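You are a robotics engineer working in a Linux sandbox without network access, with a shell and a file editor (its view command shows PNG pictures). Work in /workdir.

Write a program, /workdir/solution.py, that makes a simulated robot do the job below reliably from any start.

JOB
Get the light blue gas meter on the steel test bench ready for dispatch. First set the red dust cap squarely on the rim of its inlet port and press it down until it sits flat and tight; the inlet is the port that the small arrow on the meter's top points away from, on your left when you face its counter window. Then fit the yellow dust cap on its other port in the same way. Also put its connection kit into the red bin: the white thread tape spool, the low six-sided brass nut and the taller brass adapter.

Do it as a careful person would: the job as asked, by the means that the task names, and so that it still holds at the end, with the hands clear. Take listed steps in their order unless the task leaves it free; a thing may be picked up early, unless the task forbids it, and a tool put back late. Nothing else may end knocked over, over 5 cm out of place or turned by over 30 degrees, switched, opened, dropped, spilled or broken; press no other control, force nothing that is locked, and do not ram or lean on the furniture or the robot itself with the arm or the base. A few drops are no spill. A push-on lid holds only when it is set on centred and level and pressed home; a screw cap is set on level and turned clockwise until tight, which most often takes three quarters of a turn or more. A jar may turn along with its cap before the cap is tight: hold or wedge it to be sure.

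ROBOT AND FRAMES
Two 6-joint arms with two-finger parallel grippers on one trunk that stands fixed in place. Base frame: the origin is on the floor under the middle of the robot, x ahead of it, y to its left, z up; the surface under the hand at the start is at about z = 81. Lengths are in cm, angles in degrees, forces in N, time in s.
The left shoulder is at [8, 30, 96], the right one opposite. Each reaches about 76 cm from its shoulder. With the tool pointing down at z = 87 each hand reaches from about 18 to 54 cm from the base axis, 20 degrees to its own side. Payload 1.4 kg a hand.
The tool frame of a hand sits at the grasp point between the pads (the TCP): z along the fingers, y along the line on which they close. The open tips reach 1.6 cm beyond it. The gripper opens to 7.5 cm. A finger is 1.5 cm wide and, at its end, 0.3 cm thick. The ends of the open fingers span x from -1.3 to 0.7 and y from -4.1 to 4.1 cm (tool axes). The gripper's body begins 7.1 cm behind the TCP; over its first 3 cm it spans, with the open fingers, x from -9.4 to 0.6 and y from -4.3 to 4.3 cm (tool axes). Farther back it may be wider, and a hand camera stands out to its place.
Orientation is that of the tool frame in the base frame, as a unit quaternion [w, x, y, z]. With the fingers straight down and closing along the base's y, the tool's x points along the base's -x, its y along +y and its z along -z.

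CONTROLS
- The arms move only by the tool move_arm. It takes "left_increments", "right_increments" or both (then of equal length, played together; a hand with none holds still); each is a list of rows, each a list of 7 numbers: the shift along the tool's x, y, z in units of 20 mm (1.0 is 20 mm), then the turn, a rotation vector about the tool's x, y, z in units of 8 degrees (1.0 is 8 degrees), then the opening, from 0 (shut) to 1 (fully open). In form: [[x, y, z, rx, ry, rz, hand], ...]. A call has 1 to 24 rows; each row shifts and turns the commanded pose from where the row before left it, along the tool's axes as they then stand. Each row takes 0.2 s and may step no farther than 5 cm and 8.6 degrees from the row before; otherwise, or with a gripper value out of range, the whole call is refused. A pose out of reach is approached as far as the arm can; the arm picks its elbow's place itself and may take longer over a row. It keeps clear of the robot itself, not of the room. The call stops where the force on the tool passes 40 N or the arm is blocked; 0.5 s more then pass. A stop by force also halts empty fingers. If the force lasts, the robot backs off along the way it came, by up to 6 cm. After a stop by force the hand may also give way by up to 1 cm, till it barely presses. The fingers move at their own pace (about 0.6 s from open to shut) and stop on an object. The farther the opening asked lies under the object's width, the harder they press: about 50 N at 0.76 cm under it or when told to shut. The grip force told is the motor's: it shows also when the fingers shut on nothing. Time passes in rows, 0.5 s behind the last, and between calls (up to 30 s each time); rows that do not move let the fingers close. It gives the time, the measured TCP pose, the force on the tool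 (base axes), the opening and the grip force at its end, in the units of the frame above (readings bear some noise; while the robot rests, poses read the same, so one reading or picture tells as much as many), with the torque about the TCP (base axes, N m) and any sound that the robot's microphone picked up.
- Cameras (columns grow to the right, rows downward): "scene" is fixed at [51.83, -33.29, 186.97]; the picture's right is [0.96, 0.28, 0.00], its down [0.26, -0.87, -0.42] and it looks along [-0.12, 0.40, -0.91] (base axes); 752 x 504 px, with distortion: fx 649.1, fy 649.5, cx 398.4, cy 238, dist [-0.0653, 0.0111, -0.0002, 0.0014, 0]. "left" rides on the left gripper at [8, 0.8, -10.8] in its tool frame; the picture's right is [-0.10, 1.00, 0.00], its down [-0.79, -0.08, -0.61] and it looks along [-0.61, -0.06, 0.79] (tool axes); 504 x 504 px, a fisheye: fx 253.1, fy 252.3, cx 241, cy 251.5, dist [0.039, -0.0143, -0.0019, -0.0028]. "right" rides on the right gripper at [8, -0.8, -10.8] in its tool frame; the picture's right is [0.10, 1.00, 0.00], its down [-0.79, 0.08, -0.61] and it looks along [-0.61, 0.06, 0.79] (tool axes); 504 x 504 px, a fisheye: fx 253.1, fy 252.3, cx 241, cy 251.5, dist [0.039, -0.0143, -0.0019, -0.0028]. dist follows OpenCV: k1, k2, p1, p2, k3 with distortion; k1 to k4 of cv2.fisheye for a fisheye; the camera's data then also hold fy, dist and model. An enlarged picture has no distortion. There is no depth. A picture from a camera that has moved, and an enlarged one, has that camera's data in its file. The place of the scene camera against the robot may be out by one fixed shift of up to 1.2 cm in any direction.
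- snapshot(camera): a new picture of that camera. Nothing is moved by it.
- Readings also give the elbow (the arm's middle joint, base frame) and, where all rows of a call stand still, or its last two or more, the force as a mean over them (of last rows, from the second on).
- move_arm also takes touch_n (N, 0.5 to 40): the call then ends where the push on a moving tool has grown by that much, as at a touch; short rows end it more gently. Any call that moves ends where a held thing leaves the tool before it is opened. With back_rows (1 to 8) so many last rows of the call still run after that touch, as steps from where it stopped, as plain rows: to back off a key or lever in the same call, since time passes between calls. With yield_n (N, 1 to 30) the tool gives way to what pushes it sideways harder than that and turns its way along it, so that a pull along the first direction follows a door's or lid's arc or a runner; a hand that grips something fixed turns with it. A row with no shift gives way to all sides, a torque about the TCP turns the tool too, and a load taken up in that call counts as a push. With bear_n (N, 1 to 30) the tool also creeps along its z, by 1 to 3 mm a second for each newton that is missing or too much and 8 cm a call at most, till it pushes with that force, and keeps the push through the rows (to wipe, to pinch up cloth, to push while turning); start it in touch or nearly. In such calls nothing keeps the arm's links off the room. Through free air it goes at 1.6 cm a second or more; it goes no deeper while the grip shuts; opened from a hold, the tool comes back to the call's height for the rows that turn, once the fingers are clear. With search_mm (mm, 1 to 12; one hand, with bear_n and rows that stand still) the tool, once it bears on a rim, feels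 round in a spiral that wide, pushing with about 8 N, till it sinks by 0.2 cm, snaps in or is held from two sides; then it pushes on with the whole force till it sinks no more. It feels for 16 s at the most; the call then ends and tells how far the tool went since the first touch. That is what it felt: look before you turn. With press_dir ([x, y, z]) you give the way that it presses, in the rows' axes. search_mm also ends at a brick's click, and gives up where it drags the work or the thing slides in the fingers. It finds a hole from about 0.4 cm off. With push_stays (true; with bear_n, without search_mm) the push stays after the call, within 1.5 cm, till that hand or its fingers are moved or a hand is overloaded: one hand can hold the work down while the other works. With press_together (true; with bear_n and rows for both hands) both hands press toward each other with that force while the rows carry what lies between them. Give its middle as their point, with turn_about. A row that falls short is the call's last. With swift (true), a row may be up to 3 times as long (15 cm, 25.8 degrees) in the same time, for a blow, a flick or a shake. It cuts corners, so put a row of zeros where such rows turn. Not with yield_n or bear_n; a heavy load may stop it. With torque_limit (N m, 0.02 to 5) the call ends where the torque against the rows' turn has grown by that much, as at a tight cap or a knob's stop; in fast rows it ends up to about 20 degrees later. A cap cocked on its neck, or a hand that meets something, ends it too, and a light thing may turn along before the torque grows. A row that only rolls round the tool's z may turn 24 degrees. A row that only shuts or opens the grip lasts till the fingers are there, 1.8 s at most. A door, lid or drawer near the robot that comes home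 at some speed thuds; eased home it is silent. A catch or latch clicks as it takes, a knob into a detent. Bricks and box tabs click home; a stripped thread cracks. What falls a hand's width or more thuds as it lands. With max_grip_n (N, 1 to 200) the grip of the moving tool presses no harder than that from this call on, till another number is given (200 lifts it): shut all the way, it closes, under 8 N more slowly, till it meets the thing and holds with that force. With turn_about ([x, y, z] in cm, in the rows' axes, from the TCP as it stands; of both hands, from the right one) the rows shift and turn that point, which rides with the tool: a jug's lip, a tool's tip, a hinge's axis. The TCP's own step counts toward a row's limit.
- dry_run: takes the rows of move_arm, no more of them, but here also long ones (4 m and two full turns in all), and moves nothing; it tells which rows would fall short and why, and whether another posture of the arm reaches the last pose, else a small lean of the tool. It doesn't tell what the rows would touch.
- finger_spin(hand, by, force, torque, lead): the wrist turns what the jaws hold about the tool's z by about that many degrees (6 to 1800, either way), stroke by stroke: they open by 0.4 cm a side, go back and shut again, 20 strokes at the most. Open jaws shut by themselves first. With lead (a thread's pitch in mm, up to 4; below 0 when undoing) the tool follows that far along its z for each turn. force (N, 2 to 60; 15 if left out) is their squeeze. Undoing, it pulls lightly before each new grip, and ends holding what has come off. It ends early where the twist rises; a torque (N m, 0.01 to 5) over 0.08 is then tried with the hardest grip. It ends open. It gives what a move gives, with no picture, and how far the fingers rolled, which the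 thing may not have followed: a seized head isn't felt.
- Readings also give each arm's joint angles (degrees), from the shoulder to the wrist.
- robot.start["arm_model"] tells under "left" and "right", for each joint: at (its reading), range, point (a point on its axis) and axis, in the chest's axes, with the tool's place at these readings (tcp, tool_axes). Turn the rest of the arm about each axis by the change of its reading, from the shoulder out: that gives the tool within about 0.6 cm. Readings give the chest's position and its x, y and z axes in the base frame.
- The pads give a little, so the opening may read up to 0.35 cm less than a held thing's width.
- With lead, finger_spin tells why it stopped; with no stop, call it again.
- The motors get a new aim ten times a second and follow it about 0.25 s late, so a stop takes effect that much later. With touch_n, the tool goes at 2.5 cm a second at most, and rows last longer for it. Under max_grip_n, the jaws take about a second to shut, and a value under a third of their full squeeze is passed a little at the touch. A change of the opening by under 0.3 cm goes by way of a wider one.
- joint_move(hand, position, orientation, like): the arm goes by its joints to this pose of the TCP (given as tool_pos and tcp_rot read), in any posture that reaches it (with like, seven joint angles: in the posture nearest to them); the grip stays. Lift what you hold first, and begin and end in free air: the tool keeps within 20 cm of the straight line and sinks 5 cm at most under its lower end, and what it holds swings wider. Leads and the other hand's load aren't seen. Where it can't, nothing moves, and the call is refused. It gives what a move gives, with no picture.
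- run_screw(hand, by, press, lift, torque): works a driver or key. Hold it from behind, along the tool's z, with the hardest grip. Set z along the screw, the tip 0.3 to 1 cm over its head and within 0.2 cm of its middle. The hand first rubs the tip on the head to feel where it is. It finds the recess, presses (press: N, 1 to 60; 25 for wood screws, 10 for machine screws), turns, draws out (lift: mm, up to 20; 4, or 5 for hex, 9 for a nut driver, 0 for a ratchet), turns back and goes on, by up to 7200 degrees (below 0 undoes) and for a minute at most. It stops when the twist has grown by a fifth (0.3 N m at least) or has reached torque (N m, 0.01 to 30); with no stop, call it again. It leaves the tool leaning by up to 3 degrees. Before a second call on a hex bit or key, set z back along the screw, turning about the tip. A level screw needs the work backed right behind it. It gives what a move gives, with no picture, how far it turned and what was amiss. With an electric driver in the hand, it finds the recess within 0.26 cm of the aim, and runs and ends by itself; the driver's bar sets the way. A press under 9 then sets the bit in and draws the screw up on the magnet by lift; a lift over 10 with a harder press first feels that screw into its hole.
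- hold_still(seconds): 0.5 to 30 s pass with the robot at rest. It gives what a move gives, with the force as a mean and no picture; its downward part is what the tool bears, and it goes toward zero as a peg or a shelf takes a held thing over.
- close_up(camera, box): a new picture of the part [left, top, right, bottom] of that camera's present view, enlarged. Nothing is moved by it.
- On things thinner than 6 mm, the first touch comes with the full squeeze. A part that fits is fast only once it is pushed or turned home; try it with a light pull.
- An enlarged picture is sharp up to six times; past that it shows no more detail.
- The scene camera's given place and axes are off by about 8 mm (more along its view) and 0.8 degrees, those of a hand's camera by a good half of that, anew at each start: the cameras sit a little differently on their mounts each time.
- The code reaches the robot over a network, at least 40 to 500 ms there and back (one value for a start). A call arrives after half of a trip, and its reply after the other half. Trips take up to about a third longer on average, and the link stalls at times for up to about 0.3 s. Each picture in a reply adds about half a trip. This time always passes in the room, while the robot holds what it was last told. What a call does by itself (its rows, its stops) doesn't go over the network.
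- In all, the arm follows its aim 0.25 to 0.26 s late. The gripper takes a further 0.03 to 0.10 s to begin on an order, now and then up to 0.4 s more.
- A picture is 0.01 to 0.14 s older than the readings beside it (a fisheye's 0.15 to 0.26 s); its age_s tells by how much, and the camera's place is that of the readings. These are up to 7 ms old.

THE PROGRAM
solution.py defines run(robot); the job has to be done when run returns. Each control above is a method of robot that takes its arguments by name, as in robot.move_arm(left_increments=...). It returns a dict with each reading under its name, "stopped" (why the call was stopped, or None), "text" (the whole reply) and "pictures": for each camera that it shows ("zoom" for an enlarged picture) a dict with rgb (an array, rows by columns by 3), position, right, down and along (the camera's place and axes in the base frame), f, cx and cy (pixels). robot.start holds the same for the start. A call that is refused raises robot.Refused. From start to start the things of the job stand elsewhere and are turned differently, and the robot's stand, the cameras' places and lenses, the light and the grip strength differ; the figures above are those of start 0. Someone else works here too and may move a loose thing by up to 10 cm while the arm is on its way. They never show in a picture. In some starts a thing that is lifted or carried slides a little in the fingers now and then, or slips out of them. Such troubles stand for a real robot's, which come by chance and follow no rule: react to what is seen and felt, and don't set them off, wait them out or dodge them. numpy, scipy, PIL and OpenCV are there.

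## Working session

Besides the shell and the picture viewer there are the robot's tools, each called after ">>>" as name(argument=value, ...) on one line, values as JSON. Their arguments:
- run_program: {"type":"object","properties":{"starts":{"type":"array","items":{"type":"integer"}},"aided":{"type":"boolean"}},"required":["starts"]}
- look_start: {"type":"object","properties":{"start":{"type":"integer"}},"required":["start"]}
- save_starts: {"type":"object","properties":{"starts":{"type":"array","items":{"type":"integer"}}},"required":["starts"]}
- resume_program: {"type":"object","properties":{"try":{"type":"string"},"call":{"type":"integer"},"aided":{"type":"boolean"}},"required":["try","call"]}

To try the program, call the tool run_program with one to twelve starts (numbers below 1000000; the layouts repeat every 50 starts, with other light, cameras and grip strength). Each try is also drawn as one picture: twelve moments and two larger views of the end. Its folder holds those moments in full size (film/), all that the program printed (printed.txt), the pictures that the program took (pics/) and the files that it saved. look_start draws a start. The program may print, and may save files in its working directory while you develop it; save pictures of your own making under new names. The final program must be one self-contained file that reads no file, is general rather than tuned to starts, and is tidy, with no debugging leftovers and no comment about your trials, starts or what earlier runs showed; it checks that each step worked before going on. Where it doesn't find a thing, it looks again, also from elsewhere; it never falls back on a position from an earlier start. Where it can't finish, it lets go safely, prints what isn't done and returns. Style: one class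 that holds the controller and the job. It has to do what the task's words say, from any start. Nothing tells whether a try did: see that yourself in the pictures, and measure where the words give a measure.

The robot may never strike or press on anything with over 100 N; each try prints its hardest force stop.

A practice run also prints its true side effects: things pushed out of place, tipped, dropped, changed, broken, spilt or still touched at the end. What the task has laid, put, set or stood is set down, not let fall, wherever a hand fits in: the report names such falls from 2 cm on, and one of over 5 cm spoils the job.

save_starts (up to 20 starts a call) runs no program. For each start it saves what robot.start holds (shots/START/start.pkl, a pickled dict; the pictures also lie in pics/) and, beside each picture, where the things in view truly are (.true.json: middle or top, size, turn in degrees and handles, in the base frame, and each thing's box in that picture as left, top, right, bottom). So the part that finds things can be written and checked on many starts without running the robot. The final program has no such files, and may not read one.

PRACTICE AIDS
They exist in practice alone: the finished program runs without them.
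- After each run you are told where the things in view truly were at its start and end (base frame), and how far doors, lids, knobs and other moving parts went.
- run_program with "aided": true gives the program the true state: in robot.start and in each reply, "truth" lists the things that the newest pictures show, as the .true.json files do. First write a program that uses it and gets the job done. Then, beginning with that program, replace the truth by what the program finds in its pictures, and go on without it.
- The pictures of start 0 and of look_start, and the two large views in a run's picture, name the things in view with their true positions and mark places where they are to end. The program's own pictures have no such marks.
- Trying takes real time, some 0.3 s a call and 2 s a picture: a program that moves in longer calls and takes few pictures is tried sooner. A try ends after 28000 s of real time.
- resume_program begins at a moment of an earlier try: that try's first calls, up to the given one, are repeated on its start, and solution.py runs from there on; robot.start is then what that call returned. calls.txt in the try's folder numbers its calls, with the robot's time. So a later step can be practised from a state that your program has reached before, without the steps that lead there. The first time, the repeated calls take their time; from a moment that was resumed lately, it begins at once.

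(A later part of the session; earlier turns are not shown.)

```bash
cd /workdir && grep -v "skew\|  creep" runs/026_start0/log.txt | sed -n '/== locate red cap/,/== stow tape/p' | cut -c1-150 | head -230
```

```text
[40 53] == locate red cap
[42 61] travel r at [ 38.8 -27.   96.1] tilt 33 hd 17 op 7.5
[43 61]   fit#18 yellow cap hand [ 45.6 -32.2  81.5] y0 ln [0. 0.] sup 0.84 err [-0.4 -0.2  0.5] ty-90 tt0
[44 61]   fit#19 red cap hand [ 47.6 -26.2  81.4] y-0 ln [ 0. -0.] sup 0.92 err [-0.4 -0.2  0.4] ty-90 tt0
[45 61] edge 39.996402040656086
[45 61] == fetch_cap right red cap right
[45 61] == pick right red cap
[45 61]   best red cap score 1.96 [ 47.63 -26.46  83.27] [0. 0. 1.]
[47 70] travel r at [ 47.5 -26.6  89.5] tilt 10 hd 85 op 6.9
[48 70]   fit#21 red cap hand [ 48.  -26.4  81.4] y0 ln [2. 1.] sup 0.82 err [-0.  -0.4  0.4] ty-90 tt0
[48 70]   best red cap score 1.96 [ 47.89 -26.42  83.28] [0. 0. 1.]
[51 76] fingers r at [ 47.9 -26.4  83.3] tilt 10 hd 85 op 4.17
[52 78]   best bench score 2.16 [ 48.94 -40.26  83.27] [0. 0. 1.]
[53 81] travel r at [ 48.8 -40.2  92.7] tilt 9 hd 87 op 4.17
[53 81] == put right
[59 89] fingers r at [ 49.  -40.2  83.3] tilt 10 hd 87 op 5.06
[60 91] == locate red cap right
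[61 97] travel r at [ 45.  -38.6  93.7] tilt 25 hd -12 op 5.06
[62 97]   fit#22 yellow cap hand [ 46.  -32.2  81.6] y-0 ln [-0.  1.] sup 0.87 err [ 0.  -0.2  0.6] ty-90 tt0
[63 97]   fit#23 red cap hand [ 49.1 -39.8  81.4] y-0 ln [ 1. -1.] sup 0.86 err [-0.  -0.2  0.4] ty-87 tt0
[63 97] == pick right red cap
[63 97]   best red cap score 1.57 [ 48.45 -39.99  82.58] [0. 0. 1.]
[65 105] travel r at [ 48.6 -39.9  91.5] tilt 80 hd 20 op 6.85
[66 105]   fit#24 red cap hand [ 48.8 -40.   81.4] y-0 ln [ 1. -0.] sup 0.84 err [-0.3 -0.4  0.4] ty-87 tt0
[66 105]   best red cap score 1.66 [ 48.1  -40.07  82.52] [0. 0. 1.]
[70 113] fingers r at [ 48.1 -40.1  82.5] tilt 80 hd 20 op 4.18
[71 115]   best bench score 0.66 [ 45.12 -42.64  84.12] [0. 0. 1.]
[73 126] travel r at [ 44.8 -42.8  93.2] tilt 43 hd 84 op 4.18
[73 126] == put right
[80 135] fingers r at [ 45.2 -42.5  84.9] tilt 45 hd 85 op 5.08
[81 138] == locate yellow cap
[82 142] travel r at [ 41.7 -31.6  93.6] tilt 25 hd -3 op 5.08
[83 142]   fit#25 red cap hand [ 44.5 -40.6  82.5] y0 ln [2. 0.] sup 0.64 err [-1.   0.5  1.5] ty34 tt180
[83 142]   fit#26 red cap UPSIDE hand [ 44.6 -40.7  82.3] y-0 ln [ 1. -0.] sup 0.67 err [-0.9  0.4  1.3] ty34 tt180
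[83 142]   fit#27 red cap SIDE hand [ 44.4 -40.9  80.9] y16 ln [-0. -0.] sup 0.25 err [-1.1  0.2 -0.1] ty34 tt180
[83 142]      in sight 0.63
[84 142]   fit#28 yellow cap hand [ 45.9 -32.   81.6] y-0 ln [-1.  2.] sup 0.84 err [0.  0.  0.6] ty-90 tt0
[84 142] == fetch_cap right yellow cap right
[84 142] == pick right yellow cap
[84 142]   best yellow cap score 1.99 [ 45.06 -32.06  83.24] [0. 0. 1.]
[85 151] travel r at [ 45.  -31.9  89.1] tilt 52 hd -0 op 6.87
[86 151]   fit#29 yellow cap hand [ 45.8 -32.   81.4] y-0 ln [-1.  1.] sup 0.78 err [-0.1  0.   0.4] ty-90 tt0
[86 151]   best yellow cap score 1.99 [ 45.04 -32.06  83.13] [0. 0. 1.]
[92 160] fingers r at [ 45.  -32.2  83.2] tilt 53 hd 0 op 4.22
[93 162]   best bench score 0.92 [ 44.99 -29.76  84.28] [0. 0. 1.]
[95 171] travel r at [ 44.7 -29.7  93.4] tilt 39 hd -89 op 4.22
[95 171] == put right
[102 180] fingers r at [ 45.1 -29.7  84. ] tilt 40 hd -90 op 5.09
[103 183] == locate adapter
[104 188] travel r at [ 23.4 -47.   99.1] tilt 2 hd -43 op 5.09
[105 193] travel l at [47.  33.7 95.3] tilt 26 hd 6 op 7.48
[106 193]   fit#30 nut hand [41.6 30.2 80.7] y16 ln [ 1. -2.] sup 0.76 err [-0.6 -0.7 -0.3] ty-73 tt0
[107 193]   fit#31 adapter hand [52.  33.4 80.7] y38 ln [ 1. -1.] sup 0.80 err [-0.3 -0.6 -0.3] ty-51 tt0
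[107 193] == pick left adapter
[107 193]   best adapter score 2.00 [51.37 33.48 84.9 ] [0. 0. 1.]
[108 199] travel l at [51.3 33.7 90.4] tilt 51 hd 5 op 4.78
[109 199]   fit#32 adapter hand [52.2 33.7 80.2] y37 ln [ 0. -1.] sup 0.76 err [-0.1 -0.3 -0.8] ty-51 tt0
[109 199]   best adapter score 2.00 [51.6  33.68 84.45] [0. 0. 1.]
[114 206] fingers l at [51.7 33.6 84.4] tilt 53 hd 5 op 1.97
[115 209]   best bench score 0.79 [46.84 44.22 82.83] [-0.26  0.54  1.  ]
[117 216] travel l at [44.6 48.8 91.5] tilt 38 hd -65 op 1.97
[117 216] == put left
[125 227] fingers l at [47.  45.  84.1] tilt 41 hd -66 op 2.87
[126 230] == locate nut
[128 238] travel l at [37.6 29.7 92.6] tilt 25 hd 0 op 2.87
[129 238]   fit#33 nut hand [42.5 30.4 80.3] y16 ln [2. 0.] sup 0.74 err [ 0.3 -0.5 -0.7] ty-73 tt0
[129 238] == pick left nut
[129 238]   best nut score 1.90 [41.78 30.5  82.12] [0. 0. 1.]
[130 242] travel l at [41.7 30.6 87.8] tilt 49 hd 15 op 6.47
[131 242]   fit#34 nut hand [42.5 30.9 80. ] y16 ln [-0. -0.] sup 0.74 err [ 0.3  0.  -1. ] ty-73 tt0
[131 242]   best nut score 1.89 [41.89 30.71 81.81] [0. 0. 1.]
[135 249] fingers l at [41.8 30.7 81.6] tilt 50 hd 15 op 4.32
[136 251]   best bench score 0.91 [45.4  29.65 82.93] [-0.21 -0.87  1.  ]
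[138 260] travel l at [43.4 21.8 91.6] tilt 41 hd 74 op 4.32
[138 260] == put left
upsetting nut something is in the way of the nut
[144 268] == get_clear
[145 271]   best bench score 1.07 [44.25 31.97 81.65] [0. 0. 1.]
[147 280] travel l at [43.8 32.  90.3] tilt 48 hd 7 op 4.27
[147 280] == put left
[154 289] fingers l at [44.7 32.1 81.8] tilt 51 hd 7 op 5.15
--- upset
[155 293] == survey red cap yellow cap adapter nut
[157 299] travel l at [23.  46.8 98.6] tilt 5 hd 45 op 5.15
[159 299]   fit#35 red cap scene [54.1 21.7 80.7] y0 ln [ 0. -0.] sup 0.16 err [ 8.8 50.3 -0.3] ty-179 tt90
[159 299]   fit#36 red cap UPSIDE scene [54.4 21.7 80.6] y-0 ln [0. 0.] sup 0.16 err [ 9.1 50.3 -0.4] ty-179 tt90
[159 299]   fit#37 red cap SIDE scene [54.4 21.6 80.6] y180 ln [-0. -0.] sup 0.18 err [ 9.1 50.2 -0.4] ty-179 tt90
[159 299]      in sight 0.20
[160 299]   fit#38 red cap scene [62.8 20.1 80.1] y-0 ln [0. 0.] sup 0.12 err [17.5 48.7 -0.9] ty-179 tt90
[160 299]   fit#39 red cap UPSIDE scene [58.9 17.8 79. ] y-0 ln [-0.  0.] sup 0.07 err [13.6 46.4 -2. ] ty-179 tt90
[160 299]   fit#40 red cap SIDE scene [62.1 21.  80.8] y93 ln [ 0. -0.] sup 0.24 err [16.8 49.6 -0.2] ty-179 tt90
[161 299]   fit#41 red cap scene [61.2 22.3 79.8] y0 ln [0. 0.] sup 0.10 err [15.9 50.9 -1.2] ty-179 tt90
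[161 299]   fit#42 red cap UPSIDE scene [61.3 22.3 79.7] y-0 ln [0. 0.] sup 0.13 err [16.  50.9 -1.3] ty-179 tt90
[161 299]   fit#43 red cap SIDE scene [62.2 21.5 79.6] y92 ln [ 0. -0.] sup 0.25 err [16.9 50.1 -1.4] ty-179 tt90
[162 299]   fit#44 red cap scene [54.  25.9 80.7] y-0 ln [-0.  0.] sup 0.20 err [ 8.7 54.5 -0.3] ty-179 tt90
[162 299]   fit#45 red cap UPSIDE scene [54.1 26.1 80.3] y-0 ln [ 0. -0.] sup 0.23 err [ 8.8 54.7 -0.7] ty-179 tt90
[162 299]   fit#46 red cap SIDE scene [54.1 25.5 80.2] y-5 ln [ 0. -0.] sup 0.22 err [ 8.8 54.1 -0.8] ty-179 tt90
[162 299]      in sight 0.47
[163 299]   fit#47 red cap scene [62.7 26.7 80.9] y0 ln [-0.  0.] sup 0.15 err [17.4 55.3 -0.1] ty-179 tt90
[163 299]   fit#48 red cap UPSIDE scene [62.7 26.7 80.9] y-0 ln [-0.  0.] sup 0.15 err [17.4 55.3 -0.1] ty-179 tt90
[163 299]   fit#49 red cap SIDE scene [62.6 26.8 80.6] y180 ln [-0.  0.] sup 0.26 err [17.3 55.4 -0.4] ty-179 tt90
[163 299]      in sight 0.45
[164 299]   fit#50 red cap scene [ 54.    5.8 104. ] y0 ln [0. 0.] sup 0.13 err [ 8.7 34.4 23. ] ty-179 tt90
[164 299]   fit#51 red cap UPSIDE scene [ 54.    5.7 104.3] y-0 ln [-0.  0.] sup 0.19 err [ 8.7 34.3 23.3] ty-179 tt90
[164 299]   fit#52 red cap SIDE scene [ 52.7   4.8 103.6] y-90 ln [0. 0.] sup 0.54 err [ 7.4 33.4 22.6] ty-179 tt90
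[165 299]   fit#53 yellow cap scene [ 44.1 -26.2  80.1] y-0 ln [-0.  0.] sup 0.11 err [-1.2  2.4 -0.9] ty-179 tt90
[165 299]   fit#54 yellow cap UPSIDE scene [ 44.1 -26.1  79.9] y-0 ln [-0.  0.] sup 0.13 err [-1.2  2.5 -1.1] ty-179 tt90
[165 299]   fit#55 yellow cap SIDE scene [ 44.2 -27.4  79.7] y1 ln [-0. -0.] sup 0.74 err [-1.1  1.2 -1.3] ty-179 tt90
[166 299]   fit#56 adapter scene [45.1 49.2 80.8] y32 ln [0. 0.] sup 0.27 err [-1.   1.4 -0.2] ty-179 tt90
[166 299]   fit#57 adapter UPSIDE scene [45.1 49.1 80.7] y32 ln [-0.  0.] sup 0.32 err [-1.   1.3 -0.3] ty-179 tt90
[166 299]   fit#58 adapter SIDE scene [45.1 49.  80.8] y1 ln [-0.  0.] sup 0.39 err [-1.   1.2 -0.2] ty-179 tt90
[167 299]   fit#59 adapter scene [44.5 32.1 79.5] y14 ln [-0. -0.] sup 0.38 err [ -1.6 -15.7  -1.5] ty-179 tt90
[167 299]   fit#60 adapter UPSIDE scene [44.5 32.  79.7] y14 ln [-0.  0.] sup 0.44 err [ -1.6 -15.8  -1.3] ty-179 tt90
[167 299]   fit#61 adapter SIDE scene [44.2 32.1 80.1] y75 ln [0. 0.] sup 0.25 err [ -1.9 -15.7  -0.9] ty-179 tt90
[168 299]   fit#62 adapter scene [47.3 69.8 80.3] y32 ln [-0.  0.] sup 0.24 err [ 1.2 22.  -0.7] ty-179 tt90
[168 299]   fit#63 adapter UPSIDE scene [47.3 68.9 79.5] y31 ln [0. 0.] sup 0.26 err [ 1.2 21.1 -1.5] ty-179 tt90
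[168 299]   fit#64 adapter SIDE scene [45.7 70.3 80.4] y91 ln [0. 0.] sup 0.34 err [-0.4 22.5 -0.6] ty-179 tt90
[169 299]   fit#65 adapter scene [65.3 69.  79.9] y0 ln [0. 0.] sup 0.12 err [19.2 21.2 -1.1] ty-179 tt90
[169 299]   fit#66 adapter UPSIDE scene [63.9 69.  79.8] y-0 ln [0. 0.] sup 0.15 err [17.8 21.2 -1.2] ty-179 tt90
[169 299]   fit#67 adapter SIDE scene [66.9 70.  81.2] y82 ln [-0. -0.] sup 0.25 err [20.8 22.2  0.2] ty-179 tt90
[169 299]      in sight 0.35
[170 299]   fit#68 adapter scene [ 44.8 -27.6  80.1] y31 ln [-0. -0.] sup 0.18 err [ -1.3 -75.4  -0.9] ty-179 tt90
[170 299]   fit#69 adapter UPSIDE scene [ 44.7 -27.2  79.9] y31 ln [ 0. -0.] sup 0.17 err [ -1.4 -75.   -1.1] ty-179 tt90
[170 299]   fit#70 adapter SIDE scene [ 44.2 -26.2  80.4] y-179 ln [-0. -0.] sup 0.28 err [ -1.9 -74.   -0.6] ty-179 tt90
[171 299]   fit#71 nut scene [44.2 33.7 80.3] y15 ln [-0. -0.] sup 0.69 err [-1.1  1.5 -0.7] ty-76 tt0
[171 299]   fit#72 nut SIDE scene [44.3 33.4 79.7] y-167 ln [0. 0.] sup 0.25 err [-1.   1.2 -1.3] ty-76 tt0
[172 334] travel l at [ 32.8  32.1 104.8] tilt 22 hd 1 op 5.15
[174 334]   fit#73 adapter hand [44.3 46.1 82.1] y11 ln [-0. -0.] sup 0.26 err [-1.8 -1.7  1.1] ty-179 tt90
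[174 334]   fit#74 adapter UPSIDE hand [45.3 47.4 81.1] y8 ln [-0.  0.] sup 0.34 err [-0.8 -0.4  0.1] ty-179 tt90
[174 334]   fit#75 adapter SIDE hand [45.9 47.3 80.9] y1 ln [-0. -1.] sup 0.48 err [-0.2 -0.5 -0.1] ty-179 tt90
[174 334]   fit#76 yellow cap SIDE hand [47.  48.8 79.4] y173 ln [-0. -0.] sup 0.37 err [ 1.7 77.4 -1.6] ty-179 tt90
[174 334]   fit#77 nut hand [47.5 48.8 80. ] y14 ln [-0. -0.] sup 0.27 err [ 2.2 16.6 -1. ] ty-76 tt0
[175 334]   fit#78 adapter hand [37.6 40.  77.1] y31 ln [-1. -1.] sup 0.19 err [-8.5 -7.8 -3.9] ty-179 tt90
[175 334]   fit#79 adapter UPSIDE hand [36.2 37.1 81. ] y31 ln [-1.  0.] sup 0.18 err [ -9.9 -10.7   0. ] ty-179 tt90
[175 334]   fit#80 adapter SIDE hand [38.2 39.8 79.1] y-8 ln [0. 1.] sup 0.22 err [-7.9 -8.  -1.9] ty-179 tt90
[176 334]   fit#81 adapter hand [44.1 31.8 81.8] y15 ln [0. 1.] sup 0.38 err [ -2.  -16.    0.8] ty-179 tt90
[176 334]   fit#82 adapter UPSIDE hand [42.9 31.9 81.2] y15 ln [1. 1.] sup 0.40 err [ -3.2 -15.9   0.2] ty-179 tt90
[176 334]   fit#83 adapter SIDE hand [45.  31.7 81.2] y84 ln [-0.  1.] sup 0.24 err [ -1.1 -16.1   0.2] ty-179 tt90
[177 334]   fit#84 adapter hand [67.6 26.7 80.8] y43 ln [ 0. -0.] sup 0.30 err [ 21.5 -21.1  -0.2] ty-179 tt90
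[177 334]   fit#85 adapter UPSIDE hand [71.9 26.4 78. ] y45 ln [-1.  0.] sup 0.34 err [ 25.8 -21.4  -3. ] ty-179 tt90
[177 334]   fit#86 adapter SIDE hand [68.5 26.1 81.4] y176 ln [-0. -0.] sup 0.41 err [ 22.4 -21.7   0.4] ty-179 tt90
[177 334]      in sight 0.23
[178 366] travel l at [ 34.   11.9 120.2] tilt 48 hd -19 op 5.15
[180 366]   fit#87 adapter hand [69.9 28.2 78.6] y9 ln [ 1. -1.] sup 0.26 err [ 23.8 -19.6  -2.4] ty-179 tt90
[180 366]   fit#88 adapter UPSIDE hand [69.2 27.6 79.5] y9 ln [ 0. -0.] sup 0.33 err [ 23.1 -20.2  -1.5] ty-179 tt90
[180 366]   fit#89 adapter SIDE hand [70.2 27.3 79.8] y-164 ln [-1.  0.] sup 0.33 err [ 24.1 -20.5  -1.2] ty-179 tt90
[180 366]      in sight 0.00
[181 366]   fit#90 adapter hand [ 46.1 -27.7  78.9] y8 ln [ 1. -0.] sup 0.25 err [ -0.  -75.5  -2.1] ty-179 tt90
[181 366]   fit#91 adapter UPSIDE hand [ 45.3 -26.6  80.6] y22 ln [ 1. -0.] sup 0.27 err [ -0.8 -74.4  -0.4] ty-179 tt90
[181 366]   fit#92 adapter SIDE hand [ 45.7 -28.3  79.7] y-10 ln [-1. -0.] sup 0.25 err [ -0.4 -76.1  -1.3] ty-179 tt90
[182 366]   fit#93 adapter hand [ 87.1 -47.9  78.9] y38 ln [-0.  1.] sup 0.28 err [ 41.  -95.7  -2.1] ty-179 tt90
[182 366]   fit#94 adapter UPSIDE hand [ 83.7 -44.4  81. ] y-2 ln [-1. -0.] sup 0.37 err [ 37.6 -92.2   0. ] ty-179 tt90
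[182 366]   fit#95 adapter SIDE hand [ 86.5 -47.4  79.3] y52 ln [0. 0.] sup 0.23 err [ 40.4 -95.2  -1.7] ty-179 tt90
[182 366]      in sight 0.00
[183 366]   fit#96 adapter hand [ 84.2 -56.1  80. ] y12 ln [-1.  1.] sup 0.23 err [  38.1 -103.9   -1. ] ty-179 tt90
[183 366]   fit#97 adapter UPSIDE hand [ 82.8 -54.6  79.4] y12 ln [ 1. -1.] sup 0.28 err [  36.7 -102.4   -1.6] ty-179 tt90
[183 366]   fit#98 adapter SIDE hand [ 83.9 -56.2  79.6] y132 ln [ 0. -0.] sup 0.36 err [  37.8 -104.    -1.4] ty-179 tt90
[183 366]      in sight 0.00
[185 400] travel l at [ 34.   46.  105.7] tilt 24 hd 11 op 5.15
[187 400]   fit#99 adapter hand [47.7 46.8 79.7] y1 ln [-1.  1.] sup 0.27 err [ 1.6 -1.  -1.3] ty-179 tt90
[187 400]   fit#100 adapter UPSIDE hand [48.7 46.8 78.2] y2 ln [1. 0.] sup 0.31 err [ 2.6 -1.  -2.8] ty-179 tt90
[187 400]   fit#101 adapter SIDE hand [46.8 47.  81.1] y1 ln [ 0. -0.] sup 0.51 err [ 0.7 -0.8  0.1] ty-179 tt90
[187 400]   fit#102 yellow cap SIDE hand [46.7 46.  79.2] y7 ln [-2. -0.] sup 0.45 err [ 1.4 74.6 -1.8] ty-179 tt90
[187 400]   fit#103 nut hand [48.  47.  80.6] y2 ln [ 0. -0.] sup 0.32 err [ 2.7 14.8 -0.4] ty-76 tt0
[188 400]   fit#104 adapter hand [36.6 44.7 81.7] y31 ln [-0.  1.] sup 0.19 err [-9.5 -3.1  0.7] ty-179 tt90
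[188 400]   fit#105 adapter UPSIDE hand [38.3 45.1 78.9] y31 ln [-0.  1.] sup 0.19 err [-7.8 -2.7 -2.1] ty-179 tt90
[188 400]   fit#106 adapter SIDE hand [39.8 45.1 77.9] y1 ln [-0.  1.] sup 0.15 err [-6.3 -2.7 -3.1] ty-179 tt90
[189 400]   fit#107 adapter hand [45.1 32.1 82.2] y15 ln [0. 2.] sup 0.30 err [ -1.  -15.7   1.2] ty-179 tt90
[189 400]   fit#108 adapter UPSIDE hand [44.2 32.6 81.1] y14 ln [-0.  2.] sup 0.37 err [ -1.9 -15.2   0.1] ty-179 tt90
[189 400]   fit#109 adapter SIDE hand [47.6 31.  77.8] y157 ln [ 1. -0.] sup 0.33 err [  1.5 -16.8  -3.2] ty-179 tt90
[190 400]   fit#110 adapter hand [40.1 67.3 78.2] y54 ln [1. 1.] sup 0.17 err [-6.  19.5 -2.8] ty-179 tt90
[190 400]   fit#111 adapter UPSIDE hand [40.  67.5 77.7] y47 ln [ 1. -0.] sup 0.17 err [-6.1 19.7 -3.3] ty-179 tt90
[190 400]   fit#112 adapter SIDE hand [39.6 67.9 79.5] y-149 ln [1. 0.] sup 0.18 err [-6.5 20.1 -1.5] ty-179 tt90
[191 400]   fit#113 adapter hand [74.  25.4 78.1] y0 ln [-1. -1.] sup 0.34 err [ 27.9 -22.4  -2.9] ty-179 tt90
[191 400]   fit#114 adapter UPSIDE hand [73.3 25.4 78.4] y37 ln [-1. -1.] sup 0.42 err [ 27.2 -22.4  -2.6] ty-179 tt90
[191 400]   fit#115 adapter SIDE hand [70.6 25.4 81.5] y162 ln [1. 0.] sup 0.40 err [ 24.5 -22.4   0.5] ty-179 tt90
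[191 400]      in sight 0.00
[192 438] travel l at [23.3 47.  99.4] tilt 4 hd 45 op 5.15
[193 442] travel r at [ 32.6 -32.  104.6] tilt 17 hd 1 op 5.09
[195 442]   fit#116 adapter hand [68.6 53.5 78.9] y0 ln [-0. -1.] sup 0.29 err [22.5  5.7 -2.1] ty-179 tt90
[195 442]   fit#117 adapter UPSIDE hand [68.8 53.8 78.6] y0 ln [-0. -0.] sup 0.27 err [22.7  6.  -2.4] ty-179 tt90
[195 442]   fit#118 adapter SIDE hand [69.9 53.1 80.3] y-120 ln [-1. -0.] sup 0.28 err [23.8  5.3 -0.7] ty-179 tt90
[195 442]      in sight 0.00
[196 442]   fit#119 adapter hand [37.8 -9.2 79.3] y30 ln [0. 1.] sup 0.14 err [ -8.3 -57.   -1.7] ty-179 tt90
[196 442]   fit#120 adapter UPSIDE hand [ 36.3 -10.6  78.9] y30 ln [ 0. -1.] sup 0.20 err [ -9.8 -58.4  -2.1] ty-179 tt90
[196 442]   fit#121 adapter SIDE hand [37.7 -9.1 79.9] y166 ln [0. 1.] sup 0.21 err [ -8.4 -56.9  -1.1] ty-179 tt90
[197 442]   fit#122 adapter hand [ 46.5 -28.5  79.8] y31 ln [-0.  0.] sup 0.20 err [  0.4 -76.3  -1.2] ty-179 tt90
[197 442]   fit#123 adapter UPSIDE hand [ 47.  -27.8  78.1] y0 ln [-3. -1.] sup 0.24 err [  0.9 -75.6  -2.9] ty-179 tt90
[197 442]   fit#124 adapter SIDE hand [ 46.4 -29.2  78. ] y-169 ln [-2. -0.] sup 0.24 err [  0.3 -77.   -3. ] ty-179 tt90
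[198 468] travel r at [ 33.8 -11.8 120.1] tilt 44 hd 22 op 5.09
[200 468]   fit#125 adapter hand [44.2 31.  83. ] y14 ln [-1. -0.] sup 0.34 err [ -1.9 -16.8   2. ] ty-179 tt90
[200 468]   fit#126 adapter UPSIDE hand [46.  35.1 78.6] y7 ln [-0. -1.] sup 0.33 err [ -0.1 -12.7  -2.4] ty-179 tt90
[200 468]   fit#127 adapter SIDE hand [45.6 33.7 80.3] y62 ln [-1. -1.] sup 0.30 err [ -0.5 -14.1  -0.7] ty-179 tt90
[201 468]   fit#128 adapter hand [75.8 70.3 79.2] y-2 ln [-1.  0.] sup 0.24 err [29.7 22.5 -1.8] ty-179 tt90
[201 468]   fit#129 adapter UPSIDE hand [73.1 65.5 82.2] y0 ln [-1. -0.] sup 0.32 err [27.  17.7  1.2] ty-179 tt90
[201 468]   fit#130 adapter SIDE hand [73.5 69.7 81.4] y56 ln [-0.  0.] sup 0.36 err [27.4 21.9  0.4] ty-179 tt90
[201 468]      in sight 0.00
[202 468]   fit#131 adapter hand [37.7  6.2 80.3] y29 ln [-0. -0.] sup 0.14 err [ -8.4 -41.6  -0.7] ty-179 tt90
[202 468]   fit#132 adapter UPSIDE hand [36.5  5.4 82.1] y29 ln [-0.  1.] sup 0.13 err [ -9.6 -42.4   1.1] ty-179 tt90
[202 468]   fit#133 adapter SIDE hand [37.1  7.6 81. ] y-126 ln [-0.  0.] sup 0.16 err [ -9.  -40.2  -0. ] ty-179 tt90
[204 496] travel r at [ 33.8 -45.8 105.5] tilt 19 hd -8 op 5.09
[206 496]   fit#134 adapter hand [ 37.4 -19.8  79.5] y30 ln [0. 1.] sup 0.17 err [ -8.7 -67.6  -1.5] ty-179 tt90
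[206 496]   fit#135 adapter UPSIDE hand [ 35.8 -20.9  80.7] y30 ln [-0. -0.] sup 0.18 err [-10.3 -68.7  -0.3] ty-179 tt90
[206 496]   fit#136 adapter SIDE hand [ 36.7 -18.7  81.1] y180 ln [ 0. -2.] sup 0.23 err [ -9.4 -66.5   0.1] ty-179 tt90
[207 496]   fit#137 adapter hand [ 46.6 -27.9  78.6] y20 ln [ 1. -1.] sup 0.21 err [  0.5 -75.7  -2.4] ty-179 tt90
[207 496]   fit#138 adapter UPSIDE hand [ 45.9 -28.2  78.9] y22 ln [-0.  0.] sup 0.24 err [ -0.2 -76.   -2.1] ty-179 tt90
[207 496]   fit#139 adapter SIDE hand [ 46.5 -28.7  80.6] y92 ln [-0.  1.] sup 0.24 err [  0.4 -76.5  -0.4] ty-179 tt90
[208 496]   fit#140 adapter hand [ 29.6 -31.3  78.3] y30 ln [-0.  1.] sup 0.17 err [-16.5 -79.1  -2.7] ty-179 tt90
[208 496]   fit#141 adapter UPSIDE hand [ 29.5 -30.5  78.7] y30 ln [-0.  0.] sup 0.21 err [-16.6 -78.3  -2.3] ty-179 tt90
[208 496]   fit#142 adapter SIDE hand [ 27.7 -33.1  81.8] y90 ln [0. 3.] sup 0.30 err [-18.4 -80.9   0.8] ty-179 tt90
[209 519] travel r at [ 23.1 -47.   99. ] tilt 2 hd -43 op 5.09
[209 519] == fit_cap red cap inlet
[209 519] == locate meter right
[211 527] travel r at [ 44.3  -9.1 116.1] tilt 47 hd 29 op 5.09
[212 527]   fit#143 meter hand [ 52.1  -5.  105.7] y16 ln [0. 0.] sup 0.71 err [0.6 0.5 0.1] ty16 tt0
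[212 527]      arrow 0.20
[212 527] == locate red cap
[214 537] travel r at [ 23.1 -47.   98.9] tilt 2 hd -43 op 5.09
[216 546] travel l at [ 44.9   7.4 116.7] tilt 47 hd -29 op 5.15
[217 546]   fit#144 red cap hand [ 51.5   2.5 109.4] y-0 ln [ 1. -2.] sup 0.47 err [ 6.2 31.1 28.4] ty-179 tt90
[217 546]   fit#145 red cap UPSIDE hand [ 51.6   2.4 109.2] y-0 ln [ 2. -1.] sup 0.45 err [ 6.3 31.  28.2] ty-179 tt90
[217 546]   fit#146 red cap SIDE hand [ 52.5   5.3 110.1] y152 ln [ 1. -0.] sup 0.66 err [ 7.2 33.9 29.1] ty-179 tt90
[219 546]   fit#147 red cap hand [59.1 10.9 80.8] y-0 ln [-0. -1.] sup 0.18 err [13.8 39.5 -0.2] ty-179 tt90
[219 546]   fit#148 red cap UPSIDE hand [60.  11.1 79. ] y-0 ln [ 1. -0.] sup 0.21 err [14.7 39.7 -2. ] ty-179 tt90
[219 546]   fit#149 red cap SIDE hand [58.2 11.  83.2] y-85 ln [ 0. -1.] sup 0.23 err [12.9 39.6  2.2] ty-179 tt90
[220 546]   fit#150 red cap hand [63.8 13.5 77.9] y0 ln [1. 0.] sup 0.05 err [18.5 42.1 -3.1] ty-179 tt90
[220 546]   fit#151 red cap UPSIDE hand [64.1 13.5 77.5] y-0 ln [ 0. -1.] sup 0.04 err [18.8 42.1 -3.5] ty-179 tt90
[220 546]   fit#152 red cap SIDE hand [63.9 13.4 78.1] y106 ln [-0.  1.] sup 0.14 err [18.6 42.  -2.9] ty-179 tt90
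[220 546]      in sight 0.20
[221 546]   fit#153 red cap hand [86.7 10.2 78. ] y-0 ln [-0.  0.] sup 0.22 err [41.4 38.8 -3. ] ty-179 tt90
```

```bash
cd /workdir && ls && wc -l src/* && cat build.sh
```

```text
build.sh
dev
pics
runs
shots
solution.py
src
src_v1
src_v2
src_v3
start0
   88 src/a_head.py
   68 src/b_camera.py
   67 src/c_shapes.py
   74 src/d_models.py
  123 src/e_fit.py
  100 src/e_spot.py
  143 src/f_arm.py
  792 src/g_job.py
 1455 total
#!/bin/bash
# ./build.sh -> clean solution ; ./build.sh dev -> with logging to log.txt
cd /workdir
cat src/[a-z]_*.py > solution.py
if [ "$1" = dev ]; then
cat dev/wrap.py >> solution.py
cat >> solution.py <<'F'
import builtins
_file = open('log.txt', 'w')
def print(*a):
    builtins.print(*a, file=_file, flush=True)
    if not str(a[0]).startswith(('[', ' ')): builtins.print(*a)
F
fi
python -c "import ast;ast.parse(open('solution.py').read())" && wc -l solution.py
```

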